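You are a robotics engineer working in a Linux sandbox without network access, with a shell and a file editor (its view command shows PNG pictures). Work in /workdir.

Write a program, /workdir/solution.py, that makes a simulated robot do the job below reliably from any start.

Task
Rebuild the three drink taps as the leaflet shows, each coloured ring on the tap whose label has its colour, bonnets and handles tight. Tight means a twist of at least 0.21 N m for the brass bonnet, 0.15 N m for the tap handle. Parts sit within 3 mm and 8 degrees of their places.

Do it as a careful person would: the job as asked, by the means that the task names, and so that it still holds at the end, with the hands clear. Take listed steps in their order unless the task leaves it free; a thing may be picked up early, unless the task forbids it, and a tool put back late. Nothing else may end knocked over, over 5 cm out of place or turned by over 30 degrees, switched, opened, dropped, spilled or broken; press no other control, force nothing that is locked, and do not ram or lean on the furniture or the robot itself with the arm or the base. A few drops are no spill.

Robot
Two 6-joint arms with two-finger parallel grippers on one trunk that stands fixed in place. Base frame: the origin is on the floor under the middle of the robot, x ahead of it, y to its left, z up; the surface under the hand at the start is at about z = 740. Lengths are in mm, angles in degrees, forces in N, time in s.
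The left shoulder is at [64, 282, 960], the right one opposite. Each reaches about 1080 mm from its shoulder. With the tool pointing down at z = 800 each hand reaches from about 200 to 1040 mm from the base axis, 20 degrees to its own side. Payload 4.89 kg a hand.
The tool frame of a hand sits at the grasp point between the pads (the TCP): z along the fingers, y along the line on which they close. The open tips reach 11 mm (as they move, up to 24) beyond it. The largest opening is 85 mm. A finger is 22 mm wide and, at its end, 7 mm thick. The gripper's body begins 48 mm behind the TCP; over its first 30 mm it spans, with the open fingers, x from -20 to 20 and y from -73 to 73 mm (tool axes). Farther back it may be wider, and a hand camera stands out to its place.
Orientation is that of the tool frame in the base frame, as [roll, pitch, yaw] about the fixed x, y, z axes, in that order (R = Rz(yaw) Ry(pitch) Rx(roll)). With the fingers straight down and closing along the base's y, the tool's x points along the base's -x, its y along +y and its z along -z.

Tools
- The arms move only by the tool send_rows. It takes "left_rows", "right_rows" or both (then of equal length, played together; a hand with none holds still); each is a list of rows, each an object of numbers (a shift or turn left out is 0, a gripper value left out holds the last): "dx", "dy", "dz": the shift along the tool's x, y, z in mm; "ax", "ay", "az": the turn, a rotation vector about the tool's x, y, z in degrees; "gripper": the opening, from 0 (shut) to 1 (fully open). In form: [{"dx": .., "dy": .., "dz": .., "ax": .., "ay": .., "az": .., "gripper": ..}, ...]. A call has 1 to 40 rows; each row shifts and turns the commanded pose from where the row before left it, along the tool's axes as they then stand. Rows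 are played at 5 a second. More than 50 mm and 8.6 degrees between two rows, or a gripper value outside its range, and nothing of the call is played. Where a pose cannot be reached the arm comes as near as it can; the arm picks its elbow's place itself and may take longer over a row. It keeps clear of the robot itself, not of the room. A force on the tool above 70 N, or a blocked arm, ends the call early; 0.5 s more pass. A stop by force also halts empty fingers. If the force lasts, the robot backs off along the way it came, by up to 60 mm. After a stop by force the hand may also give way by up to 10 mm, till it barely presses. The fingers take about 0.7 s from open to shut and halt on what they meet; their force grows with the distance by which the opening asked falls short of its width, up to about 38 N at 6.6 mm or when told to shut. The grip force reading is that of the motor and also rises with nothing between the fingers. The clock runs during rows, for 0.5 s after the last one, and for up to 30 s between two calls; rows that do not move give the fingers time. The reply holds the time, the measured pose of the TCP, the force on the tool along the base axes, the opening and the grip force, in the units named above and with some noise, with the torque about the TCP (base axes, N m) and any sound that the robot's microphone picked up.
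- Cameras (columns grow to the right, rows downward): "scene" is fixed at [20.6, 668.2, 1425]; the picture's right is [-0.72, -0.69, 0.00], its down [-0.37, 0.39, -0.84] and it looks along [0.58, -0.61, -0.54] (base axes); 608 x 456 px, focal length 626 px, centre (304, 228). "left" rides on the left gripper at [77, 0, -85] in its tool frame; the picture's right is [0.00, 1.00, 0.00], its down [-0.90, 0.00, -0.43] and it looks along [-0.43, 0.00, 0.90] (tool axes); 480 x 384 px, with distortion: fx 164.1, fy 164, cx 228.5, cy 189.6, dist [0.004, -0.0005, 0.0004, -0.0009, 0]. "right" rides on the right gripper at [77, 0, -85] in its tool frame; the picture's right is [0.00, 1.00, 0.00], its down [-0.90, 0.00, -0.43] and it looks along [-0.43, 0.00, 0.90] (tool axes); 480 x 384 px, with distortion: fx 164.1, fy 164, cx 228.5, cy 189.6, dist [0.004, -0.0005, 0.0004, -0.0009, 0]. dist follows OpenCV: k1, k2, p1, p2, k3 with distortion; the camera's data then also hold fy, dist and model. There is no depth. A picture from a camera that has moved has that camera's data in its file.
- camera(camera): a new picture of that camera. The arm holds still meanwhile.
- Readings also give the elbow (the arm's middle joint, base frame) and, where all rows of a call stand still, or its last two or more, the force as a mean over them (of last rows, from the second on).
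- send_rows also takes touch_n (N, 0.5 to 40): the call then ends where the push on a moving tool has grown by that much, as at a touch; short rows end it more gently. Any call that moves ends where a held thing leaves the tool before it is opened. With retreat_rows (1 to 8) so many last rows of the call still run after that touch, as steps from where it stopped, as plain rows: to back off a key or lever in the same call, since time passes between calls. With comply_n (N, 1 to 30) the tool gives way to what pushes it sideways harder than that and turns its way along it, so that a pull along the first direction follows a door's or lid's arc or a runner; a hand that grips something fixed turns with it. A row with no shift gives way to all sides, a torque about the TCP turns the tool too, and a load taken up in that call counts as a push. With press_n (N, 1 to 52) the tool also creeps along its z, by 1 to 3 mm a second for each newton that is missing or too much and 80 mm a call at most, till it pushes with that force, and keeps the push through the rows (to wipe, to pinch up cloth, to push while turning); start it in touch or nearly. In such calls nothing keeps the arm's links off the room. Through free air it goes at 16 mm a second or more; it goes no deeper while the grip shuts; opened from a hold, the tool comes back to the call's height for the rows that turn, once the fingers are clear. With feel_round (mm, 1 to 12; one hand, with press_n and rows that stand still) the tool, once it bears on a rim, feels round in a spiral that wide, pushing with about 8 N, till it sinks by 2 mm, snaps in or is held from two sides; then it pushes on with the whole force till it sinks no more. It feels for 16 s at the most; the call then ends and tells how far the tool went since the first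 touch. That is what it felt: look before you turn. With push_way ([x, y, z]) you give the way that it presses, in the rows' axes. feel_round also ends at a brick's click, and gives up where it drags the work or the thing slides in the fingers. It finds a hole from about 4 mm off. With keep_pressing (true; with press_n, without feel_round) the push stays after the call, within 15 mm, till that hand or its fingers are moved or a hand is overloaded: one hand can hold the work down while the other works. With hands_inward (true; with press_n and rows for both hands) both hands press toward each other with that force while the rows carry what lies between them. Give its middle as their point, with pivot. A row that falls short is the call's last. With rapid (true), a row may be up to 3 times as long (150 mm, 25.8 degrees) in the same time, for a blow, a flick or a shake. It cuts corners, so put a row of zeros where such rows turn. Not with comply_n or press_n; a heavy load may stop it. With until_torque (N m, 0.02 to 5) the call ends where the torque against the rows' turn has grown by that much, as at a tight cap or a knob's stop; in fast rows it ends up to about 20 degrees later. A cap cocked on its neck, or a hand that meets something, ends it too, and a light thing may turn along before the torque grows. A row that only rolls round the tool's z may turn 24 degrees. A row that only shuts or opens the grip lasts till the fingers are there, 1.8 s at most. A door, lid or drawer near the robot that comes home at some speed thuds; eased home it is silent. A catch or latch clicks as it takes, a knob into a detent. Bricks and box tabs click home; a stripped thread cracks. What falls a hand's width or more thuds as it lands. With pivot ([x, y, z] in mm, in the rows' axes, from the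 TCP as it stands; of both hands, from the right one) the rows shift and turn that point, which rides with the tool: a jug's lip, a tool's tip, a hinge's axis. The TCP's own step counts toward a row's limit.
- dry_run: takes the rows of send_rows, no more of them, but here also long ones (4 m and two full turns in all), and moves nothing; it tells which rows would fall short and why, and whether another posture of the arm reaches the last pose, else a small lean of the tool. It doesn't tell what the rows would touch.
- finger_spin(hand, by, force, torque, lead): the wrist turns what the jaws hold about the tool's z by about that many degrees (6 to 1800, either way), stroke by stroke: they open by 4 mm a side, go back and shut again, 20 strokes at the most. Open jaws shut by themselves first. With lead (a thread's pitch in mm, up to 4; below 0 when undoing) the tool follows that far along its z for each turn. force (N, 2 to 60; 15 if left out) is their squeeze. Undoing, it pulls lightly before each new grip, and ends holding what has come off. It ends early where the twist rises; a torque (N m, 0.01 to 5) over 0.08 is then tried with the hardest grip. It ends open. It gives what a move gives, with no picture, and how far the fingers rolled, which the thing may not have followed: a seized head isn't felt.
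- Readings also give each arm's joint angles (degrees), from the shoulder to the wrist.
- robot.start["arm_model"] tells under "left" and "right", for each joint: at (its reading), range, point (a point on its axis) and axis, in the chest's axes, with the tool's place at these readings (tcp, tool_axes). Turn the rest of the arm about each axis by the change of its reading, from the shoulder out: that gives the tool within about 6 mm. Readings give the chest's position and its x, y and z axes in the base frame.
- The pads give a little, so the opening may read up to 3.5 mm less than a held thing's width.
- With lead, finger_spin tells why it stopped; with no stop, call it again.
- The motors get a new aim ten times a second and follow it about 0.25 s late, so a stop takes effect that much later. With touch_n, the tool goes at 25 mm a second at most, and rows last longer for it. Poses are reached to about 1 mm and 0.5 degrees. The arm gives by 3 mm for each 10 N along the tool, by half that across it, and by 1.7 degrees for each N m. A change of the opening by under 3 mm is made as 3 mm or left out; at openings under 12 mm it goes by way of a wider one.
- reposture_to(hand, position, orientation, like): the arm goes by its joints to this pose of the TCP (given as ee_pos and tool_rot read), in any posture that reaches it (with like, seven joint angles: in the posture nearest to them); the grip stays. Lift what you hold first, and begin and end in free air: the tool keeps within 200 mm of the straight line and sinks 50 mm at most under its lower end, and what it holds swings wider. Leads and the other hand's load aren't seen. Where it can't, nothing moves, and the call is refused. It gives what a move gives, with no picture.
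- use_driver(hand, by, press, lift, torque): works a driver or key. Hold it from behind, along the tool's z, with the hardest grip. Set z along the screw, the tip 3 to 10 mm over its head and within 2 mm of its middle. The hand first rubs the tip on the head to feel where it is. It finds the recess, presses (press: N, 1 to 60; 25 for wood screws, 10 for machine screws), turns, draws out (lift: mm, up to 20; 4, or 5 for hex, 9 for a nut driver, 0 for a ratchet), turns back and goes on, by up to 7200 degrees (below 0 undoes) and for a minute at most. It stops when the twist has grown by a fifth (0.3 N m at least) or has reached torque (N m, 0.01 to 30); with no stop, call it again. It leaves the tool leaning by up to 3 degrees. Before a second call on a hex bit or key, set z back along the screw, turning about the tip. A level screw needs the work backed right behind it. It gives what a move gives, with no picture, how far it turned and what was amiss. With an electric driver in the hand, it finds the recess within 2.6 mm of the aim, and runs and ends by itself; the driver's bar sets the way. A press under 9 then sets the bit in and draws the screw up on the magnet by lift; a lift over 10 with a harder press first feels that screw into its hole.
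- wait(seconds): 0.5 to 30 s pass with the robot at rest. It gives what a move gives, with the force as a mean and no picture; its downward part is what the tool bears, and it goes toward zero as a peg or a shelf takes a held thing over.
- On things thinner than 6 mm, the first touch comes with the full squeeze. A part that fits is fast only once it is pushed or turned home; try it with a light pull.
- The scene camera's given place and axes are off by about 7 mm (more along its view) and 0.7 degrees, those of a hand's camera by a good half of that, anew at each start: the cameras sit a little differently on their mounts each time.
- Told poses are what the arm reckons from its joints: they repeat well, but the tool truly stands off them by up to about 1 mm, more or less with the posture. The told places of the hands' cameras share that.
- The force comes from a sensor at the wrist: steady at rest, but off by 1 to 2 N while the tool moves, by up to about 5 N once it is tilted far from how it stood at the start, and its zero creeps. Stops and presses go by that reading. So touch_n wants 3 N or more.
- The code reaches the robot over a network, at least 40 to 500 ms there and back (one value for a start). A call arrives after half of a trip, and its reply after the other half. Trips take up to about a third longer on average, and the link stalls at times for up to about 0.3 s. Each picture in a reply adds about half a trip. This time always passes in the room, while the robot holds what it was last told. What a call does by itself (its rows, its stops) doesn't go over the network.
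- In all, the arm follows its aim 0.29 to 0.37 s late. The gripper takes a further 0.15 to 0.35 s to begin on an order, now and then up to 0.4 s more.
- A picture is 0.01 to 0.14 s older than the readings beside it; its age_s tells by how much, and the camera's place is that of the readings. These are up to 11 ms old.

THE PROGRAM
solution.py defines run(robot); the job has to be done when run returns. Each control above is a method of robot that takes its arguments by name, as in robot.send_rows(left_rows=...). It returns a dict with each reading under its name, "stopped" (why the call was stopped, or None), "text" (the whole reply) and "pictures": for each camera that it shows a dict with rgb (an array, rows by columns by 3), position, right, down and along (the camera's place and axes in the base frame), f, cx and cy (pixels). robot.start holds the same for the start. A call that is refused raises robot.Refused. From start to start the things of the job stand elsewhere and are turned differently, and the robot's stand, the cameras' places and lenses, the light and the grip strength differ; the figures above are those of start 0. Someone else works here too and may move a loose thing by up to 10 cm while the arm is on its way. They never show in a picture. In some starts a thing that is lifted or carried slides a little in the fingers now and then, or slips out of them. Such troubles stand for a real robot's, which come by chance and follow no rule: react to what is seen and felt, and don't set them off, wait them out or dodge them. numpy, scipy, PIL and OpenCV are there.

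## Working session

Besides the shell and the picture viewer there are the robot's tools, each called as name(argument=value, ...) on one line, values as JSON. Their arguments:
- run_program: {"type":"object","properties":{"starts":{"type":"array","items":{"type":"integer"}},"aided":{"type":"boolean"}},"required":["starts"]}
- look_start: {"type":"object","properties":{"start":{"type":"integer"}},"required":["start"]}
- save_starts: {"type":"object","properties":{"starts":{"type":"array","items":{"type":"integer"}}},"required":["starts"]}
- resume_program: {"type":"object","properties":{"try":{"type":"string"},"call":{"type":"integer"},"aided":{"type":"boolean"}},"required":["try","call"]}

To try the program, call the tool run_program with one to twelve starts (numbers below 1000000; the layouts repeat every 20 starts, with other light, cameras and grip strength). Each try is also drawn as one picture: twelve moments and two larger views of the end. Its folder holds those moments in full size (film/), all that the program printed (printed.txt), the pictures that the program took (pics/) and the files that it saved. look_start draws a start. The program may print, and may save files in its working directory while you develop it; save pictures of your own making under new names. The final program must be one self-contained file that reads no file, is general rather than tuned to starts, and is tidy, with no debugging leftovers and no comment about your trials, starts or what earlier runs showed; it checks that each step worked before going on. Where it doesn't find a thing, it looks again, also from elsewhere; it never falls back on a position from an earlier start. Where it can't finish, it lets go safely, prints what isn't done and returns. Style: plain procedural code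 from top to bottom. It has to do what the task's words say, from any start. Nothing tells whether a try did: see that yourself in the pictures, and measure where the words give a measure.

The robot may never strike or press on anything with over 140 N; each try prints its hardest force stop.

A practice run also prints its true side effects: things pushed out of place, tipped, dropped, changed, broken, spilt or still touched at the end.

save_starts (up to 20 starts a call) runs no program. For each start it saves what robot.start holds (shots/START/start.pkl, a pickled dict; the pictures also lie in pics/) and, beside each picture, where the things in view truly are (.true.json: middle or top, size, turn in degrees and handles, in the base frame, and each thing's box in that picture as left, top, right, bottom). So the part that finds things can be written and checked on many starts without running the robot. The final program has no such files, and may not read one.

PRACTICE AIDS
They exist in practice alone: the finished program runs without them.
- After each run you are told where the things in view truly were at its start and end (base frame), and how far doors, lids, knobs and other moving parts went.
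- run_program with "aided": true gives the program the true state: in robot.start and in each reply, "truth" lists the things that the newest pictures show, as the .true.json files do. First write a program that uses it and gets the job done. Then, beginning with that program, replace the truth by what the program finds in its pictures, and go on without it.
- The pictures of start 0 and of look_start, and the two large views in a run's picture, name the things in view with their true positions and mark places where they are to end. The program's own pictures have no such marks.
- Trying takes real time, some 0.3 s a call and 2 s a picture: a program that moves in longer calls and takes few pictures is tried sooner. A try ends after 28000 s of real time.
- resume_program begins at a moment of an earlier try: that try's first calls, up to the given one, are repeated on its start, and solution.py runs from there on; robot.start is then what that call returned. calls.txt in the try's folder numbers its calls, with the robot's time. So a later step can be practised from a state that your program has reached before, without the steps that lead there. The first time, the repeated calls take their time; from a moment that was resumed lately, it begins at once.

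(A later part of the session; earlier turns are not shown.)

```bash
cd /workdir && sed -n 1,420p solution.py
```

```text
"""Rebuilds the three drink taps in the leaflet's order: levers, bushes, bonnets, coloured rings, handles.

Everything is found with the hand cameras. The left hand assembles; the right hand brings over far parts.
Lengths are in mm and angles in degrees. The pose of a thing on the table is (x, y, yaw).
"""
import itertools

import cv2
import numpy as np
from scipy.optimize import least_squares
from scipy.sparse.csgraph import dijkstra
from scipy.spatial.transform import Rotation as Rot

# The robot: how far a hand's camera stands out beside it, how far the wrist turns either way and the arm reaches.
CAMERA_OUT, WRIST_LIMIT, REACH = 77.0, 170.0, 860.0
PARK = {'left': (420, 520, 1100), 'right': (300, -690, 1100)}

# The table: its height, the middle and half size of the mapped part, and the views (x, y, yaw) that cover it.
TABLE = 740.0
AREA, MAP_STEP = ((680.0, 50.0), (440.0, 620.0)), 5.0
PARTS_LEFT_LIMIT, NEAR_EDGE = 500.0, 330.0
VIEWS = {'left': ((520, 320, 0), (760, 320, 0), (780, 60, 0), (690, -140, -25), (490, -250, -20), (520, 30, 0)),
         'right': ((520, -330, 0), (760, -330, 0), (800, -100, 15))}
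VIEW_Z, SIGHT = 1030.0, 620.0

# The tap head, the rack and the leaflet, each in its own frame, and the boxes that the hand keeps clear of.
TAP_X = (-90.0, 0.0, 90.0)
NECK_Z, NECK_RADII = 852.0, (11.05, 6.8)
LABEL_Y, LABEL_Z, LABEL_HALF = -47.1, 752.2, (36.9, 11.9)
ROUND_HEAD = [(x, y, TABLE) for x in (-230, *TAP_X, 230) for y in (-140, 185)]
RACK_Z, RACK_HALF = 762.0, (55.0, 85.0)
RACK_X, RACK_Y = {'lever': 30.0, 'handle': -30.0}, (-60.0, 0.0, 60.0)
LEAFLET_HALF, LEAFLET_LEAN = 210.0, 0.6
BLOCKS = (('head', (-146, -62, 730), (146, 101, 753)), ('head', (-146, 38, 730), (146, 101, 847)),
          ('head', (-106, -52, 730), (106, 40, 815)), ('head', (-107, -17, 730), (107, 40, 895)),
          ('rack', (-56, -86, 730), (56, 86, 763)), ('rack', (24, -66, 730), (36, 66, 810)),
          ('rack', (-46, -76, 730), (-14, 76, 858)), ('leaflet', (0, -225, 730), (200, 225, 1010)))

# The loose parts: height and radius, their tones against wood, and how well they have to match in a picture.
SHAPES, HOLE_RADIUS = {'bush': (8.0, 10.5), 'ring': (14.0, 12.0), 'bonnet': (21.0, 15.4)}, 4.5
COLOURS = ('blue', 'red', 'yellow')
SHOWS_AS = {'bush': ('white',), 'bonnet': ('yellow', 'white'), 'ring': COLOURS}
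HUES = {'red': (0.98, -0.03, -0.2), 'blue': (-0.62, -0.74, -0.26), 'yellow': (-0.2, 0.95, 0.25), 'white': (-0.58, -0.68, 0.45)}
TONE_WEIGHT = np.array([2.0, 1.2, 1.0])
GOOD_MATCH, PLAIN_FACE = 0.6, {'bush': 0.04, 'ring': 0.04, 'bonnet': 0.28}

# For each kind: its width in the jaws, the opening for it, and the TCP's height when taking it, when carrying it,
# over the tap and when it has gone down as far as it goes without turning.
HOLD = {'lever': dict(width=7.9, opening=30, take=812, carry=945, hover=940, seat=895),
        'bush': dict(width=20.8, opening=40, take=765, carry=945, hover=924, seat=877.5),
        'bonnet': dict(width=30.4, opening=47, take=766, carry=945, hover=924, seat=876.4),
        'ring': dict(width=24.0, opening=42, take=766, carry=945, hover=925, seat=890.4),
        'handle': dict(width=28.3, opening=48, take=848, carry=1010, hover=985, seat=967),
        'lying_lever': dict(opening=26, take=765, carry=945),
        'lying_handle': dict(opening=44, take=765, carry=945)}
LOW_CARRY = 34.0
# How far short of its seat a part may stop; a lever stops earlier while its tongue stands across the slot.
SLACK, LEVER_SLACK = 3.5, 16.0
# The TCP's height when the shut jaws touch the top of a lever that is home.
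LEVER_TOP = 916.0
# Where the right hand likes to turn a fallen part over, and its lean before and after.
TIP_AT, TIP_FROM, TIP_TO = (500.0, -280.0), -12.0, 68.0
# How far the hand leans and stands back from a part that lies against something.
LEAN_BACK, SET_BACK = -20.0, 12.0
# A lever and a handle on their sides, measured from their middles toward their tops: half their length, the height and
# slope of their axis, where to grip them (place, width), where the left hand takes them over, and their stretches
# (middle, half length, radius).
LYING = {'lever': dict(half=32, axis=6.5, slope=-4, grips=((-14, 12.8), (14, 7.9)), top=35,
                       profile=((-26, 6, 4), (-14, 4, 6), (0, 8, 4), (14, 5, 4), (26, 6, 3.3))),
         'handle': dict(half=46, axis=10.5, slope=3, grips=((-37, 20.0), (30, 28.3)), top=33.5,
                        profile=((-37, 9, 10), (-18, 10, 9), (4, 12, 11.5), (30, 14, 14)))}
HAND_OVER_AT = (480.0, 50.0, 1100.0)
# For each thread: the TCP's height for turning it, its least length in degrees, and the twists (N m) that are
# safely tight and that are aimed for.
THREAD = {'bonnet': dict(hold=871, turn=720, enough=0.27, firm=0.38),
          'handle': dict(hold=962, turn=1080, enough=0.24, firm=0.32)}
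# A hand that is pulled this far aside while turning is not on the tap's axis.
DRIFT = 3.0

io = {}     # the robot and its latest reply
arms = {}   # for each hand: its commanded pose, its camera's mount and what it holds
world = {}  # what has been found and done so far


# Moving the arms

def turn_z(angle):
    return Rot.from_euler('z', angle, degrees=True)


def turn_y(angle):
    return Rot.from_euler('y', angle, degrees=True)


def direction(angle):
    return turn_z(angle).apply((1, 0, 0))[:2]


def wrap(angle):
    return (angle + 180.0) % 360.0 - 180.0


def tool_rotation(yaw, lean=None):
    lean = Rot.identity() if lean is None else lean
    return turn_z(yaw) * lean * turn_y(180)


def heading(hand, p):
    """Azimuth of the arm's plane when the tool hangs straight down at p."""
    d = np.asarray(p[:2]) - arms[hand]['base']
    return np.degrees(np.arctan2(d[1], d[0]) + np.arcsin(np.clip(arms[hand]['aside'] / np.hypot(*d), -1, 1)))


def measured(hand):
    reply = io['reply']
    return np.array(reply[hand + '_ee_pos'], float), Rot.from_euler('xyz', reply[hand + '_tool_rot'], degrees=True)


def set_belief(hand, p, rotation):
    """Notes the commanded pose, with its yaw counted as the wrist joint stands."""
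    joints = io['reply'][hand + '_joint angles']
    near = (joints[6] - joints[0]) * (1 if hand == 'left' else -1)
    flat = rotation * turn_y(180)
    z, w = flat.as_quat()[2:]
    yaw = near + wrap(np.degrees(2 * np.arctan2(z, w)) - near)
    arms[hand].update(p=np.array(p, float), yaw=yaw, lean=turn_z(-yaw) * flat)


def begin(robot):
    """Sets up the records. In world, 'parts' are the loose parts, 'blanks' the spots that proved empty, 'fallen' the kinds
    that may lie wrongly, 'lost_at' where a part last slipped out, 'safe' the height clear of everything, and 'lever' and
    'handle' count those fitted."""
    io.update(robot=robot, reply=robot.start)
    world.clear()
    world.update(parts=[], blanks=[], fallen=set(), lost_at=np.zeros(2), safe=935, lever=0, handle=0, zero=0.0, working='right')
    for hand in ('left', 'right'):
        model = robot.start['arm_model'][hand]
        base = np.array(model['point'][0][:2])
        aside = -np.dot(np.array(model['tcp'][:2]) - base, model['axis'][1][:2])
        arms[hand] = dict(base=base, aside=aside, mount=np.zeros(6), held=None)
        set_belief(hand, *measured(hand))


def send(hand, rows, **options):
    for i in range(0, len(rows), 40):
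        io['reply'] = io['robot'].send_rows(**{hand + '_rows': rows[i:i + 40]}, **options)
        if io['reply']['stopped']:
            break
    return io['reply']


def reading(hand, name):
    return io['reply'][hand + '_' + name]


def move(hand, p, yaw=None, lean=None, opening=None, step=45.0, settle=False, **options):
    """Straight move of the TCP; returns why it was stopped, or None."""
    arm = arms[hand]
    p = np.array(p, float)
    lean = Rot.identity() if lean is None else lean
    yaw = arm['yaw'] if yaw is None else yaw
    middle = heading(hand, p)
    if abs(yaw - middle) > WRIST_LIMIT + 3:
        yaw = middle + np.clip(wrap(yaw - middle), -WRIST_LIMIT, WRIST_LIMIT)
    tip = (arm['lean'].inv() * lean).as_rotvec()
    angle = abs(yaw - arm['yaw']) + np.degrees(np.linalg.norm(tip))
    count = max(1, int(np.ceil(np.linalg.norm(p - arm['p']) / step)), int(np.ceil(angle / (8 if options else 18))))
    if angle / count > 8:
        options['rapid'] = True
    rows, before = [], tool_rotation(arm['yaw'], arm['lean'])
    for k in range(1, count + 1):
        now = tool_rotation(arm['yaw'] + (yaw - arm['yaw']) * k / count, arm['lean'] * Rot.from_rotvec(tip * k / count))
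        values = np.r_[before.inv().apply((p - arm['p']) / count), (before.inv() * now).as_rotvec(degrees=True)]
        rows.append(dict(zip(('dx', 'dy', 'dz', 'ax', 'ay', 'az'), map(float, values))))
        before = now
    if opening is not None:
        rows[0]['gripper'] = opening / 85.0
    stopped = send(hand, rows + [{}] * (3 if settle else 0), **options)['stopped']
    q, rotation = measured(hand)
    aim = tool_rotation(yaw, lean)
    if stopped and 'line' in stopped:
        along = (p - arm['p']) / np.linalg.norm(p - arm['p'])
        set_belief(hand, arm['p'] + along * np.dot(q - arm['p'], along), aim)
    elif stopped or np.linalg.norm(q - p) > 12:
        set_belief(hand, q, rotation)
    elif settle:
        set_belief(hand, p + 0.6 * (q - p), aim * Rot.from_rotvec(0.6 * (aim.inv() * rotation).as_rotvec()))
    else:
        set_belief(hand, p, aim)
    return stopped


def grip(hand, opening):
    send(hand, [{'gripper': opening / 85.0}])
    return reading(hand, 'width')


# Pictures and geometry

def picture(hand):
    """A picture of the hand's camera, which rides with the TCP as the arm reads it.

    'tone' holds each pixel's redness, yellowness and lightness against the table's wood;
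    'clear' marks the pixels that the fingers do not cover."""
    arm = arms[hand]
    shot = io['robot'].camera(camera=hand)['pictures'][hand]
    axes = np.array([shot['right'], shot['down'], shot['along']]).T
    tcp = measured(hand)[0]
    position = tcp + axes @ arm.setdefault('camera_at', axes.T @ (shot['position'] - tcp))
    smooth = cv2.GaussianBlur(shot['rgb'].astype(np.float32), (0, 0), 0.6)
    red, green, blue = np.moveaxis(smooth + 6, 2, 0)
    wooden = (green > 0.5 * red) & (green < 0.82 * red) & (blue < 0.75 * green) & (red > 70)
    if wooden.sum() > 8000 or 'wood' not in arm:
        arm['wood'] = np.median(smooth[wooden], axis=0)
    red, green, blue = np.moveaxis(np.log((smooth + 6) / (arm['wood'] + 6)), 2, 0)
    clear = np.zeros(red.shape, np.float32)
    clear[4:int(shot['cy']) + 14, 4:-4] = 1
    return dict(shot, hand=hand, axes=axes, position=position, tcp=tcp, smooth=smooth, light=arm['wood'][0], clear=clear,
                tone=np.dstack([red - green, (red + green) / 2 - blue, (red + green) / 2]).astype(np.float32))


def camera_pose(shot, mount=None):
    mount = arms[shot['hand']]['mount'] if mount is None else mount
    return shot['position'] + shot['axes'] @ mount[3:], shot['axes'] @ Rot.from_rotvec(mount[:3], degrees=True).as_matrix()


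def project(shot, points, mount=None):
    centre, axes = camera_pose(shot, mount)
    d = (np.asarray(points, float) - centre) @ axes
    depth = np.maximum(d[..., 2], 1.0)
    x, y = np.clip(d[..., 0] / depth, -3, 3), np.clip(d[..., 1] / depth, -3, 3)
    k1, k2, p1, p2, k3 = shot['dist']
    r = x * x + y * y
    s = 1 + r * (k1 + r * (k2 + r * k3))
    return np.stack([shot['cx'] + shot['f'] * (x * s + 2 * p1 * x * y + p2 * (r + 2 * x * x)),
                     shot['cy'] + shot['fy'] * (y * s + p1 * (r + 2 * y * y) + 2 * p2 * x * y)], -1)


def sample(image, uv):
    flat = np.asarray(uv, np.float32).reshape(len(uv), -1, 2)
    values = cv2.remap(image, flat[..., 0], flat[..., 1], cv2.INTER_LINEAR)
    return values.reshape(np.shape(uv)[:-1] + image.shape[2:])


def place(pose, points):
    """Points given in the frame (x, y, yaw) of a thing on the table, in the base frame."""
    c, s = np.cos(np.radians(pose[2])), np.sin(np.radians(pose[2]))
    return np.asarray(points, float) @ np.array([[c, s, 0], [-s, c, 0], [0, 0, 1]]) + [pose[0], pose[1], 0]


def local(pose, points):
    return place((0, 0, -pose[2]), np.asarray(points, float) - [pose[0], pose[1], 0])


def grid(centre, half, step, z):
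    x, y = (c + np.arange(-h, h + step / 2, step) for c, h in zip(centre, np.broadcast_to(half, 2)))
    return np.stack(np.broadcast_arrays(x[None, :], y[:, None], z), -1)


def circle(centre, radius, count=24):
    """Points of a level circle, each with its direction along the line."""
    a = np.arange(count) * 2 * np.pi / count
    out = np.c_[np.cos(a), np.sin(a), 0 * a]
    return np.stack([np.asarray(centre, float) + radius * out, np.c_[-out[:, 1], out[:, 0], 0 * a]], 1)


def rectangle(centre, half, spacing=7.0):
    points = []
    for along, side in itertools.product((0, 1), (-1, 1)):
        for s in np.arange(-half[along] + 4, half[along] - 3.9, spacing):
            points.append([np.array(centre, float) + np.eye(3)[along] * s + np.eye(3)[1 - along] * side * half[1 - along],
                           np.eye(3)[along]])
    return np.array(points)


def find_edges(shot, points, ahead, reach, mount=None):
    """Looks across an outline for the nearest strong edge; gives its pixels, the normals and which were found."""
    uv = project(shot, points, mount)
    along = project(shot, ahead, mount) - uv
    along /= np.linalg.norm(along, axis=1)[:, None] + 1e-9
    normal = np.c_[-along[:, 1], along[:, 0]]
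    t = np.arange(-reach - 1, reach + 1.01, 0.25)
    line = uv[:, None] + t[None, :, None] * normal[:, None]
    profile = sum(sample(shot['smooth'], line + k * along[:, None]) for k in (-0.7, 0, 0.7)) / 3
    slope, t = np.linalg.norm(profile[:, 4:] - profile[:, :-4], axis=2), t[2:-2]
    peak = np.zeros(slope.shape, bool)
    peak[:, 2:-2] = (slope[:, 2:-2] >= slope[:, 1:-3]) & (slope[:, 2:-2] >= slope[:, 3:-1])
    best = np.clip((slope * peak * np.exp(-0.5 * (t / (0.9 * reach)) ** 2)).argmax(1), 2, len(t) - 3)
    index = np.arange(len(best))
    before, top, after = (slope[index, best + k] for k in (-2, 0, 2))
    shift = t[best] + 0.5 * np.clip(0.5 * (before - after) / np.minimum(before - 2 * top + after, -1e-6), -1, 1)
    clear = sample(shot['clear'], uv) > 0.99
    return uv + shift[:, None] * normal, normal, clear & peak[index, best] & (top > 0.06 * shot['light']), clear


# Finding things in pictures

def ramp(value, low, high):
    return np.clip((value - low) / (high - low), 0, 1)


def looks(tone, what):
    """How much a tone looks like a material or colour, from 0 to 1."""
    red, yellow, light = np.moveaxis(tone, -1, 0)
    if what == 'wood':
        return ramp(abs(red + 0.03), 0.2, 0.13) * ramp(abs(yellow + 0.08), 0.4, 0.28) * ramp(light, -0.9, -0.7)
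    if what == 'red':
        return ramp(red, 0.08, 0.22)
    if what == 'blue':
        return ramp(red, -0.36, -0.44) * ramp(yellow, -0.75, -0.9)
    if what == 'yellow':
        return ramp(yellow, 0.12, 0.3) * ramp(red, 0.03, -0.02)
    grey = ramp(red, -0.15, -0.22) * ramp(yellow, -0.35, -0.5)
    return grey * (ramp(light, -0.15, -0.3) if what == 'dark' else ramp(light, -0.25, -0.05))


def layers(shots, z, *materials):
    """For each picture, a map of the table at height z: where the materials show, and where it sees at all."""
    spots = grid(*AREA, MAP_STEP, z)
    found, seen = [], []
    for shot in shots:
        uv = project(shot, spots)
        seen.append(sample(shot['clear'], uv))
        found.append(sum(sample(looks(shot['tone'], what), uv) for what in materials) * seen[-1])
    return np.array(found), np.array(seen)


def usual(shots, z, *materials):
    found, seen = layers(shots, z, *materials)
    return found.sum(0) / np.maximum(seen.sum(0), 1)


def best_pose(patches, yaws, spots=None):
    """The pose at which rectangles (map, centres, half size) of a thing's own frame cover the most of their maps."""
    spots = grid(*AREA, MAP_STEP, 0) if spots is None else spots
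    step = spots[0, 1, 0] - spots[0, 0, 0]
    size = max(np.hypot(*(np.abs(centres).max(0) + half)) for _, centres, half in patches)
    around = grid((0, 0), np.ceil(size / step) * step, step, 0)
    best = (-np.inf, None)
    for yaw in yaws:
        own, score = local((0, 0, yaw), around)[..., :2], 0
        for layer, centres, half in patches:
            kernel = sum(ramp(abs(own - centre) - half, step / 2, -step / 2).prod(-1) for centre in centres)
            score = score + cv2.filter2D(layer.astype(np.float32), -1, kernel / kernel.sum(), borderType=cv2.BORDER_CONSTANT)
        if score.max() > best[0]:
            best = (score.max(), np.r_[spots.reshape(-1, 3)[score.argmax(), :2], yaw])
    return best


def rough_head(shots):
    labels, wood = usual(shots, LABEL_Z, *COLOURS), layers(shots, TABLE, 'wood')[0].max(0)
    steel = usual(shots, LABEL_Z, 'dark', 'white')
    score, pose = best_pose([(2 * labels, [(x, LABEL_Y) for x in TAP_X], LABEL_HALF),
                             (0.4 * wood, [(0, LABEL_Y - 30)], (140, 10)), (0.4 * steel, [(0, 0)], (140, 30))], range(0, 360, 3))
    return pose if score > 1.0 else None


def rough_rack(shots):
    dark, wood = usual(shots, RACK_Z, 'dark'), layers(shots, TABLE, 'wood')[0].max(0)
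    x, y = RACK_HALF
    score, pose = best_pose([(2 * dark, [(0, 0)], RACK_HALF), (0.5 * wood, [(-x - 20, 0), (x + 20, 0)], (12, y)),
                             (0.5 * wood, [(0, -y - 20), (0, y + 20)], (x, 12))], range(0, 180, 4))
    return pose if score > 2.2 else None


def rough_leaflet(shots):
    """Middle of the leaflet's lower edge; its x axis points to the back."""
    wood = layers(shots, TABLE, 'wood')[0].max(0)
    paper = usual(shots, TABLE, 'white') * (1 - wood)
    score, pose = best_pose([(paper, [(15, 0)], (15, LEAFLET_HALF)), (wood, [(-15, 0)], (15, LEAFLET_HALF)),
                             (0.5 * wood, [(15, -LEAFLET_HALF - 30), (15, LEAFLET_HALF + 30)], (15, 30))], range(-30, 31, 2))
    return pose if score > 1.5 else None


def fit_outline(shots, pose, outline, reaches, calibrate=(), within=0.6):
    """Lays an outline on the pictures' edges. Gives its pose, the share of it that fits and the camera's mount,
    of which the entries named in calibrate are fitted along."""
    mount, calibrate = arms[shots[0]['hand']]['mount'].copy(), list(calibrate)
    values = np.r_[pose, mount[calibrate]]
    for reach in reaches:
        points, ahead = place(values, outline[:, 0]), place(values, outline[:, 0] + 0.1 * outline[:, 1])
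        edges = [find_edges(shot, points, ahead, reach, mount) for shot in shots]
        if sum(found.sum() for _, _, found, _ in edges) < 8:
            return np.array(pose, float), 0.0, mount
        start = values

        def misses(v):
            mount[calibrate] = v[3:]
            spots = place(v, outline[:, 0])
            return np.concatenate([((project(shot, spots, mount) - uv) * normal).sum(1)[found]
                                   for shot, (uv, normal, found, _) in zip(shots, edges)] + [0.01 * (v - start)])

        values = least_squares(misses, start, loss='cauchy', f_scale=0.15 * reach, xtol=1e-5).x
    close = (abs(misses(values)[:-len(values)]) < within).sum()
    return values[:3], close / max(sum(clear.sum() for _, _, _, clear in edges), 1), mount


def head_outline(necks):
    lines = [rectangle((x, LABEL_Y, LABEL_Z), LABEL_HALF) for x in TAP_X]
    return np.concatenate(lines + [circle((x, 0, NECK_Z), r) for x in TAP_X for r in NECK_RADII if necks])


def clearance(points):
    """Distance of each point from the head, the rack and the leaflet; below zero inside them."""
    points = np.asarray(points, float)
    room = np.full(points.shape[:-1], np.inf)
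    for name, low, high in BLOCKS:
        if name in world:
            spots = local(world[name], points)
            if name == 'leaflet':
                spots[..., 0] = 0.8 * (spots[..., 0] - LEAFLET_LEAN * (spots[..., 2] - TABLE))
            beyond = np.maximum(np.array(low) - spots, spots - np.array(high))
            room = np.minimum(room, np.linalg.norm(np.maximum(beyond, 0), axis=-1) + np.minimum(beyond.max(-1), 0))
    return room


def in_sight(shot, point, margin):
    centre = camera_pose(shot)[0]
    rim = project(shot, circle(point, 16, 8)[:, 0])
    return sample(shot['clear'], rim).min() > 0.99 and clearance(np.linspace(point, centre, 60)).min() > margin
```

```bash
cd /workdir && ls runs | tail -60; ls runs/047_start501 runs/047_start501/film; cat runs/047_start501/printed.txt; wc -l runs/047_start501/calls.txt
```

```text
038_start400
038_start401
038_start402
038_start403
038_start405
038_start406
039_start407
039_start408
039_start409
039_start410
040_start411
040_start412
040_start413
040_start414
040_start415
040_start416
041_start417
041_start418
041_start419
042_start420
042_start421
042_start423
042_start424
042_start425
042_start428
042_start430
042_start432
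042_start433
042_start434
043_start441
043_start445
043_start448
043_start454
044_start510
044_start511
044_start512
044_start513
044_start514
044_start515
044_start516
044_start517
044_start518
044_start519
045_start517
046_start517
046_start526
047_start500
047_start501
047_start502
047_start503
047_start504
047_start505
047_start506
047_start507
047_start508
047_start509
048_start526
049_start526
050_start526
051_start526
runs/047_start501:
calls.txt
film
film.png
pics
printed.txt
solution.py

runs/047_start501/film:
00_0s.png
01_31s.png
02_70s.png
03_99s.png
04_142s.png
05_177s.png
06_250s.png
07_313s.png
08_436s.png
09_544s.png
10_714s.png
11_777s.png
Stopped: no bush was found. Not done: bush on tap 3, bonnet on tap 1, bonnet on tap 2, bonnet on tap 3, ring on tap 1, ring on tap 2, ring on tap 3, handle on tap 1, handle on tap 2, handle on tap 3.
363 runs/047_start501/calls.txt
```

```bash
cd /workdir && sed -n 420,900p solution.py
```

```text
    return sample(shot['clear'], rim).min() > 0.99 and clearance(np.linspace(point, centre, 60)).min() > margin


def colour_of(tone):
    return max(HUES, key=lambda name: np.dot(tone * TONE_WEIGHT, HUES[name]))


def kind_of(shape, colour):
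    return colour + ' ring' if shape == 'ring' else shape


def part_match(shot, near, shape, span):
    """Best place within span for a round top with a hole: its score, its middle and the top's tone."""
    height, radius = SHAPES[shape]
    spots = grid(near[:2], span, span / 9, near[2] + height).reshape(-1, 1, 3)
    hole, inner, outer, beyond = (sample(shot['tone'], project(shot, spots + circle((0, 0, 0), r, 16)[:, 0]))
                                  for r in (2, 7, radius - 2.2, radius + 2.5))
    top = (inner + outer).mean(1) / 2
    rim = np.minimum(np.linalg.norm((outer - beyond) * TONE_WEIGHT, axis=2), 0.6).mean(1)
    mottle = np.linalg.norm((np.concatenate([inner, outer], 1) - top[:, None]) * TONE_WEIGHT, axis=2).mean(1)
    score = rim + 0.5 * np.minimum(top[:, 2] - hole[..., 2].mean(1), 0.8) - mottle
    best = score.argmax()
    return score[best], spots[best, 0], top[best]


def locate(shot, near, shape, span):
    middle = part_match(shot, near, shape, span)[1]
    return part_match(shot, (*middle[:2], near[2]), shape, span / 8)


def stands_out(shot, spot):
    """Whether a spot has a part's colour, or else wood all round it."""
    own = sample(shot['tone'], project(shot, grid(spot[:2], 8, 2, spot[2])))
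    around = sample(shot['tone'], project(shot, [circle(spot, radius)[:, 0] for radius in (18, 32)]))
    return max(looks(own, colour).mean() for colour in COLOURS) > 0.25 or looks(around, 'wood').mean(1).max() > 0.8


def find_parts(shot):
    """The bushes, bonnets and rings that stand on the table in a picture; any other distinct spot is a stray."""
    eye = camera_pose(shot)[0]
    spots = grid(*AREA, 2.5, TABLE + 9)
    uv = project(shot, spots)
    tone = sample(shot['tone'], uv)
    ground = (cv2.medianBlur(np.clip(tone * 80 + 128, 0, 255).astype(np.uint8), 31) - 128.0) / 80
    odd = cv2.GaussianBlur(np.linalg.norm((tone - ground) * TONE_WEIGHT, axis=2) * (clearance(spots) > 3), (0, 0), 2.5)
    peaks = (odd == cv2.dilate(odd, np.ones((11, 11)))) & (odd > 0.25) & (looks(ground, 'wood') > 0.2)
    peaks &= (sample(shot['clear'], uv) > 0.99) & (np.linalg.norm(spots - eye, axis=2) < SIGHT)
    parts = []
    for spot, below, strength in zip(spots[peaks], ground[peaks], odd[peaks]):
        fits = []
        for shape in SHAPES:
            score, middle, top = locate(shot, (*spot[:2], TABLE), shape, 18)
            colour = colour_of(top - below)
            if colour in SHOWS_AS[shape] and in_sight(shot, middle, 0):
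                fits.append(dict(kind=kind_of(shape, colour), at=middle[:2], score=score, range=np.linalg.norm(middle - eye)))
        best = max(fits, key=lambda fit: fit['score'], default=None)
        if best and best['score'] > 0.4:
            parts.append(best)
        elif strength > 0.4 and in_sight(shot, spot, 5) and stands_out(shot, spot):
            parts.append(dict(kind='stray', at=spot[:2], score=0.05, range=np.linalg.norm(spot - eye)))
    parts.sort(key=lambda part: -part['score'])
    return [part for i, part in enumerate(parts) if all(np.hypot(*(part['at'] - other['at'])) > 20 for other in parts[:i])]


def exact_middle(shot, shape, near, foot=TABLE):
    height, radius = SHAPES[shape]
    outline = np.concatenate([circle((0, 0, foot + height), r) for r in (HOLE_RADIUS, radius)])
    pose, share, _ = fit_outline([shot], (*near, 0), outline, (1.5, 1.2))
    return pose[:2], share


def plan_view(shot, near):
    """What a picture from right above shows at a spot: the part's kind, its middle and, if it lies on its side,
    the direction of its axis. None if no part is there."""
    spots = grid(near, 45, 1.0, TABLE + 15)
    tone = sample(shot['tone'], project(shot, spots))
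    table = clearance(spots) > 2
    tint = tone - np.median(tone[table], axis=0)
    glare = (tint[..., :2] < 0).all(2)
    odd = (np.linalg.norm((tint * TONE_WEIGHT)[..., :2], axis=2) > np.where(glare, 0.5, 0.33)) & table
    odd = cv2.morphologyEx(odd.astype(np.uint8), cv2.MORPH_OPEN, np.ones((3, 3)))
    found = []
    for contour in cv2.findContours(odd, cv2.RETR_EXTERNAL, cv2.CHAIN_APPROX_SIMPLE)[0]:
        inside = cv2.fillConvexPoly(np.zeros_like(odd), cv2.convexHull(contour), 1) > 0
        middle = spots[inside][:, :2].mean(0)
        if not 120 < inside.sum() < 1200 or np.hypot(*(middle - near)) > 25:
            continue
        colour = colour_of(np.median(tint[inside & (odd > 0)], axis=0))
        spread, axes = np.linalg.eigh(np.cov(spots[inside][:, :2].T))
        roundness = max(locate(shot, (*middle, TABLE), shape, 4)[0] for shape in SHAPES)
        lying = np.sqrt(spread[1] / spread[0]) > roundness + 0.76
        across = np.sqrt(12 * spread[1] if lying else 16 * spread[0])
        shape = 'bush' if colour == 'white' else 'bonnet' if colour == 'yellow' and across > 28 else 'ring'
        found.append((kind_of(shape, colour), middle, np.degrees(np.arctan2(axes[1, 0], axes[0, 0])) if lying else None))
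    return min(found, key=lambda part: np.hypot(*(part[1] - near)), default=None)


def right_way_up(shot, shape, near):
    """Seen from right above, a part's upper face is plain up to its hole; its lower face is countersunk or hollow."""
    height, radius = SHAPES[shape]
    xy = exact_middle(shot, shape, locate(shot, (*near, TABLE), shape, 4)[1][:2])[0]
    light = shot['rgb'].sum(2, dtype=np.float32)
    hole, inside, face, *between = (sample(light, project(shot, circle((*xy, TABLE + height), r, 36)[:, 0]))
                                    for r in (3.0, HOLE_RADIUS - 0.9, 7.3, *np.arange(HOLE_RADIUS + 0.9, radius - 2.5, 0.6)))
    contrast = np.maximum(face - hole, 1)
    shade, blur = np.median((face - between) / contrast, axis=1).max(), np.median((inside - hole) / contrast)
    return shade - 0.3 * blur < PLAIN_FACE[shape]


def floor(points):
    """Height of the table, or of the rack on it, under each point."""
    return np.where((abs(local(world['rack'], points)[..., :2]) < RACK_HALF).all(-1), RACK_Z, TABLE)


def match_lying(shot, kind, near, span):
    """Best pose within span for a lever or a handle on its side, its x axis toward its top, and the score from 0 to 1."""
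    rod = LYING[kind]
    spots = grid(near, span, span / 70, 0)
    spots[..., 2] = floor(spots) + rod['axis']
    uv = project(shot, spots)
    tone = sample(shot['tone'], uv)
    seen = sample(shot['clear'], uv) * (clearance(np.linspace(spots, camera_pose(shot)[0], 24)[:12]).min(0) > 0)
    grey = seen * (looks(tone, 'white') + looks(tone, 'dark') * (spots[..., 2] < RACK_Z))
    bare = 0.5 * (seen - 1) - grey
    patches = [(bare, [(-rod['half'] - 3, 0), (rod['half'] + 3, 0)], (2.5, 4))]
    for x, half, radius in rod['profile']:
        patches += [(grey, [(x, 0)], (half, radius)), (bare, [(x, -radius - 2), (x, radius + 2)], (half, 2))]
    score, pose = best_pose(patches, np.arange(0, 360, span / 35), spots)
    return score / len(rod['profile']), pose


def fit_rack(shot, pose, reaches):
    """Fits the rack's outline against the table: of each side the lower edge where the camera sees that side."""
    outline = rectangle((0, 0, RACK_Z), RACK_HALF, 5.0)
    eye = local(pose, camera_pose(shot)[0])
    outward = outline[:, 1, [1, 0]] * np.sign(outline[:, 0, :2])
    outline[((eye[:2] - outline[:, 0, :2]) * outward).sum(1) > 0, 0, 2] = TABLE
    return fit_outline([shot], pose, outline, reaches, within=1.4)[:2]


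def unmasked(shot):
    """The picture for a look between the fingers."""
    return dict(shot, clear=np.ones_like(shot['clear']))


def note_parts(shot):
    """Brings the list of loose parts up to date with a picture."""
    seen = [dict(part, votes={part['kind']: part['score']}) for part in find_parts(shot) if part['at'][1] < PARTS_LEFT_LIMIT
            and (part['kind'] != 'stray' or all(np.hypot(*(part['at'] - at)) > 20 for at in world['blanks']))]
    kept = []
    eye = camera_pose(shot)[0]
    for old in world['parts']:
        spot = np.r_[old['at'], TABLE + 14]
        same = [part for part in seen if np.hypot(*(part['at'] - old['at'])) < 15]
        if same:
            votes = dict(old['votes'])
            votes[same[0]['kind']] = votes.get(same[0]['kind'], 0) + same[0]['score']
            same[0].update(old if old['range'] < same[0]['range'] - 100 else {}, votes=votes, kind=max(votes, key=votes.get))
        elif np.linalg.norm(spot - eye) > min(old['range'] + 50, 450) or not in_sight(shot, spot, 12):
            kept.append(old)
    world['parts'] = seen + kept


# Looking round

def tap_at(index):
    return place(world['head'], (TAP_X[index], 0, 0))[:2]


def wrist_yaw(hand, xy, *yaws):
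    """Of equally good yaws the one that the wrist reaches with the least turning."""
    middle = heading(hand, xy)
    return min((middle + wrap(yaw - middle) for yaw in yaws),
               key=lambda yaw: (abs(yaw - middle) > WRIST_LIMIT, abs(yaw - arms[hand]['yaw'])))


def move_freely(hand, p, yaw, **options):
    """A move that must not meet anything. False if the held thing was lost on the way."""
    stopped = move(hand, p, yaw, **options)
    if stopped and 'left the' not in stopped:
        raise RuntimeError('the %s arm was stopped on its way (%s)' % (hand, stopped))
    return not stopped


def travel(hand, xy, z, yaw, height=0.0, opening=None):
    """Up to a safe height, across, and down to z, the other arm parked. False if the held thing was lost on the way."""
    if world['working'] != hand:
        park(world['working'])
        world['working'] = hand
    here = arms[hand]['p']
    height = max(height, world['safe'])
    legs = [((*here[:2], height), None, None)] if here[2] < height - 2 else []
    legs += [((*xy, max(height, z)), yaw, opening)] + ([((*xy, z), None, None)] if z < height else [])
    return all(move_freely(hand, p, leg_yaw, opening=leg_opening, settle=i == len(legs) - 1)
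               for i, (p, leg_yaw, leg_opening) in enumerate(legs))


def park(hand):
    travel(hand, PARK[hand][:2], PARK[hand][2], -70 if hand == 'right' else 0, VIEW_Z)


def look(hand, xy, z, yaw):
    """A picture with the TCP as near to xy as the arm reaches."""
    out = np.array(xy, float) - arms[hand]['base']
    xy = arms[hand]['base'] + out * min(1, REACH / np.hypot(*out))
    z = max(z, world['safe']) if clearance(np.r_[xy, z - 24]) < 60 else z
    travel(hand, xy, z, wrist_yaw(hand, xy, yaw), min(z, VIEW_Z))
    return picture(hand)


def calibrate(hand):
    """Fits a camera's mount and the head's pose to views from all sides. Gives the pose, or None, and the higher views."""
    arm, head = arms[hand], world['head']
    middle = heading(hand, head)
    yaws = sorted(middle + wrap(head[2] + 90 * k - middle) for k in range(4))
    high = [look(hand, tap_at(1), 960, yaw) for yaw in yaws]
    low = []
    for index, k in ((2, 3), (0, 3), (0, 2), (2, 1), (1, 0), (0, 1)):
        travel(hand, tap_at(index), 925, wrist_yaw(hand, tap_at(index), yaws[k]), opening=85)
        low.append(picture(hand))
    for x, y in itertools.product((0, -7, 7), repeat=2):
        pose = fit_outline(high, head + [x, y, 0], head_outline(False), (10, 8))[0]
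        pose, _, arm['mount'] = fit_outline(high, pose, head_outline(False), (8, 6, 5, 4, 3), range(3, 6))
        pose, share, arm['mount'] = fit_outline(high + low, pose, head_outline(True), (3, 3, 2, 1.5, 1.5), range(6))
        if share > 0.57:
            return pose, high
        arm['mount'] = np.zeros(6)
    return None, high


def read_labels(shots):
    """The labels' colours, tap by tap."""
    cover = {}
    for (index, x), colour, shot in itertools.product(enumerate(TAP_X), COLOURS, shots):
        uv = project(shot, place(world['head'], grid((x, LABEL_Y), LABEL_HALF, 2, LABEL_Z)))
        share = (looks(sample(shot['tone'], uv), colour) * sample(shot['clear'], uv)).mean()
        cover[index, colour] = cover.get((index, colour), 0) + share
    return max(itertools.permutations(COLOURS), key=lambda order: sum(cover[pair] for pair in enumerate(order)))


def note_fixtures(shots):
    found = dict(head=rough_head(shots), rack=rough_rack(shots), leaflet=rough_leaflet(shots))
    world.update({name: pose for name, pose in found.items() if pose is not None})


def survey():
    """Finds the head, the rack, the leaflet and the loose parts, and calibrates both hand cameras on the head."""
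    shots = []
    for shift in (0, -60, 40):
        shots += [look('left', (x + shift, y + shift / 2), VIEW_Z, yaw + shift / 2) for x, y, yaw in VIEWS['left']]
        note_fixtures(shots)
        head, close = calibrate('left') if 'head' in world and 'rack' in world else (None, None)
        if head is not None:
            break
    else:
        raise RuntimeError('the tap head and the rack were not both found')
    note_fixtures(shots)
    world.update(head=head, table=layers(shots, TABLE, 'wood')[0].max(0))
    world['labels'] = read_labels(close)
    for shot in shots:
        note_parts(shot)
    orient_rack(find_rack())
    calibrate('right')


def head_in_place(shot, index, frontal):
    """Checks the head against a picture taken over a tap; a view of all the labels also follows a small shift."""
    fits = [fit_outline([shot], world['head'], head_outline(False), reaches) for reaches in ((1.5, 1.2), (4, 2, 1.5))]
    pose, share, _ = fits[int(fits[1][1] > fits[0][1] + 0.1)]
    shift = np.hypot(*(place(pose, (TAP_X[index], 0, 0))[:2] - tap_at(index)))
    if frontal and share > 0.7 and shift > 0.6:
        world['head'] = pose
        return True
    return share > 0.5 and shift < 2


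def find_head_again(height):
    for spread in (0, 90):
        head = world['head']
        shots = [look('left', head[:2] + spread * direction(yaw), height, yaw) for yaw in head[2] + np.array([30, 90, 150])]
        pose = rough_head(shots)
        if pose is not None:
            pose, share, _ = fit_outline(shots, pose, head_outline(False), (5, 4, 3, 2, 1.5))
            if share > 0.45:
                world['head'] = pose
                return
    raise RuntimeError('the tap head was not found again')


def find_rack():
    """Measures the rack from right above it, and gives that picture."""
    for yaw in world['rack'][2] + np.array([180, 180, 120, 240, 90]):
        before = world['rack']
        shot = look('left', before[:2] + CAMERA_OUT * direction(yaw), 960, yaw)
        pose, share = fit_rack(shot, before, (4, 3, 2, 1.5))
        if share < 0.65:
            pose = rough_rack([shot])
            if pose is None:
                continue
            pose[2] = before[2] + wrap(2 * (pose[2] - before[2])) / 2
            pose, share = fit_rack(shot, pose, (5, 3, 2, 1.5))
        world['rack'] = pose
        if share > 0.62 and np.hypot(*(pose - before)[:2]) < 25:
            return shot
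    raise RuntimeError('the rack was not found again')


def orient_rack(shot):
    """Seen from above, the handles' dark tops stand out over the rack's edge on their side; the levers do not."""
    tops = [[(1.2 * RACK_X[kind], y, 850) for y in RACK_Y] for kind in ('lever', 'handle')]
    levers, handles = sample(shot['tone'], project(shot, place(world['rack'], tops)))[..., 2].mean(1)
    world['rack'][2] += 180 if levers < handles else 0


# Picking up and carrying

def shape_of(kind):
    return kind.split()[-1]


def holding(hand):
    return arms[hand]['held'] is not None and abs(reading(hand, 'width') - arms[hand]['width']) < 2.5


def release(hand):
    grip(hand, HOLD[shape_of(arms[hand]['held'])]['opening'])
    arms[hand]['held'] = None


def seize(hand, kind, width=None):
    """Shuts the jaws on a part, and opens them again if what they meet is not as wide as it should be."""
    arms[hand].update(held=kind, width=grip(hand, 0), gripped_at=measured(hand)[0][2])
    if abs(arms[hand]['width'] - (width or HOLD[shape_of(kind)]['width'])) > 1.8:
        release(hand)
    return holding(hand)


def hand_points(opening):
    """Points on the gripper and its camera, in the frame of a level hand with z up."""
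    half = opening / 2
    levels = ((-22, 11, half + 8), (0, 11, half + 11), (20, 13, half + 24),
              (48, 20, half + 42), (78, 20, half + 42), (78, 33, 22))
    points = [(i * x, j * y, z) for z, x, y in levels for i in (-1, 0, 1) for j in (-1, 1)]
    return np.array(points + [(-x, y, z) for x in (57, 85, 112) for y in (-22, 22) for z in (74, 110)], float)


def hand_room(xy, z, yaw, opening):
    """The gap between a level hand and the head, the rack and the leaflet."""
    return clearance(place((*xy, yaw), hand_points(opening)) + [0, 0, z]).min()


def table_room(xy, z, yaw, opening):
    """The gap round a hand close over the table, loose parts included."""
    points = place((*xy, yaw), hand_points(opening))
    low = points[points[:, 2] + z < TABLE + 30, :2]
    gaps = [max(np.linalg.norm(low - other['at'], axis=1).min(initial=99) - 16, 0) for other in world['parts']]
    return min([hand_room(xy, z, yaw, opening)] + gaps)


def wrist_range(hand, xy):
    return heading(hand, xy) + np.arange(-160, 161, 5)


def grasp_yaw(hand, xy, hold, wish):
    """The yaw nearest to the one wished for at which the hand has room round a part."""
    return max(wrist_range(hand, xy),
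               key=lambda yaw: min(table_room(xy, hold['take'], yaw, hold['opening']), 15) - 0.01 * abs(yaw - wish))


def reaches(hand, xy, margin=0.0):
    """Whether the hand gets down to the table there: neither too far out, nor too close beside the trunk."""
    near_enough = np.linalg.norm(xy - arms[hand]['base'], axis=-1) < REACH - margin
    return near_enough & (xy[..., 0] > 200 + 0.4 * abs(xy[..., 1]) + margin)


def forget(part):
    world['parts'] = [other for other in world['parts'] if other is not part]


def remember(kind, at):
    world['parts'].append(dict(kind=kind, at=at, range=400, votes={kind: 1}))
    return world['parts'][-1]


def candidates(kind):
    """The known parts of a kind, nearest first, and after them the strays."""
    return sorted((part for part in world['parts'] if part['kind'] in (kind, 'stray')),
                  key=lambda part: (part['kind'] != kind, np.linalg.norm(part['at'] - arms['left']['base'])))


def look_around(hand, xy):
    for yaw in arms[hand]['yaw'] + np.array([0, 150]):
        note_parts(look(hand, xy, 980, yaw))


def search(kind):
    """Looks over the whole table, from more and more sides, until a part of this kind shows."""
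    for turn, hand in itertools.product((0, 130, -130), ('left', 'right')):
        for x, y, yaw in VIEWS[hand]:
            note_parts(look(hand, (x - abs(turn), y), VIEW_Z, yaw + turn))
            if candidates(kind):
                return
    raise RuntimeError('no %s was found' % kind)


def take_height(kind, xy):
    return HOLD[shape_of(kind)]['take'] + floor((*xy, 0)) - TABLE


def has_room(kind, xy, yaw):
    return hand_room(xy, take_height(kind, xy), yaw, HOLD[shape_of(kind)]['opening']) > -1


def approach(hand, kind, xy, yaw):
    """Brings the open hand close over a loose part and looks between the fingers."""
    travel(hand, xy, take_height(kind, xy) + 36, yaw, opening=HOLD[shape_of(kind)]['opening'])
    return unmasked(picture(hand))


def pick(hand, kind, xy, width=None, tilt=0.0):
    """Goes down round a part, the hand leaning by tilt, and grips it."""
    sine = np.sin(np.radians(tilt))
    xy, take = xy + 21 * sine * direction(arms[hand]['yaw']), take_height(kind, xy) + 10 * abs(sine)
    move(hand, (*xy, take + 20), lean=turn_y(tilt), settle=True)
    move(hand, (*xy, take), lean=turn_y(tilt), step=5, touch_n=6)
    return measured(hand)[0][2] < take + 3 and seize(hand, kind, width)


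def draw_clear(hand, kind, at, grasps):
    """Takes a part that lies against something by its near side, the hand leaning back, and stands it on a free spot.

    Each of the grasps is a yaw and the part's width that way."""
    lean, take = turn_y(LEAN_BACK), take_height(kind, at) + 3
    rooms = [clearance(place((*at, yaw), lean.apply(hand_points(width + 12)) + [-SET_BACK, 0, take])).min()
             for yaw, width in grasps]
    yaw, width = grasps[np.argmax(rooms)]
    if max(rooms) < -3:
        raise RuntimeError('the hand has no room round the %s' % kind)
    world['fallen'].add(kind)
    xy = at - SET_BACK * direction(yaw)
    travel(hand, xy, world['safe'], yaw, opening=width + 12)
    for z in (world['safe'], take + 20):
        move_freely(hand, (*xy, z), yaw, lean=lean, settle=True)
    move(hand, (*xy, take), yaw, lean, step=5, touch_n=6)
    seize(hand, kind, width)
    move_freely(hand, (*xy, take + LOW_CARRY), yaw, lean=lean)
    move_freely(hand, (*(xy - 40 * direction(yaw)), take + LOW_CARRY), yaw, lean=lean)
    if still_holding(hand):
        set_down(hand)
    else:
        look_around(hand, at)


def take_part(hand, part):
    """Takes an upright part off the table. False if it is not there, or not in the jaws afterwards."""
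    kind, shape = part['kind'], shape_of(part['kind'])
    forget(part)
    yaw = grasp_yaw(hand, part['at'], HOLD[shape], wrist_yaw(hand, part['at'], world['head'][2] + 90))
    if not has_room(kind, part['at'], yaw):
        draw_clear(hand, kind, part['at'], [(yaw, HOLD[shape]['width']) for yaw in wrist_range(hand, part['at'])])
        return False
    shot = approach(hand, kind, part['at'], yaw)
    score, middle, top = locate(shot, (*part['at'], TABLE), shape, 9)
    xy = exact_middle(shot, shape, middle[:2])[0]
    colour = max(COLOURS, key=lambda name: np.dot(top[:2] * TONE_WEIGHT[:2], HUES[name][:2]))
    if score > GOOD_MATCH and kind_of(shape, colour) == kind and pick(hand, kind, xy):
        return True
    look_around(hand, part['at'])
    for other in world['parts']:
        if other['kind'] == kind and np.linalg.norm(other['at'] - part['at']) < 6:
            other.update(kind='stray', votes={'stray': 10})
    return False


def free_spot(near, behind=(0.0, 0.0)):
    """A clear piece of table that both arms reach, with nothing in the way from there to behind it."""
    spots = grid(*AREA, MAP_STEP, TABLE + 5)
    ways = np.linspace(spots, spots + (*behind, 0), 4)
    room = clearance(ways).min(0) - 10
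    for part in world['parts']:
        room = np.minimum(room, np.linalg.norm(ways[:3, ..., :2] - part['at'], axis=-1).min(0))
```

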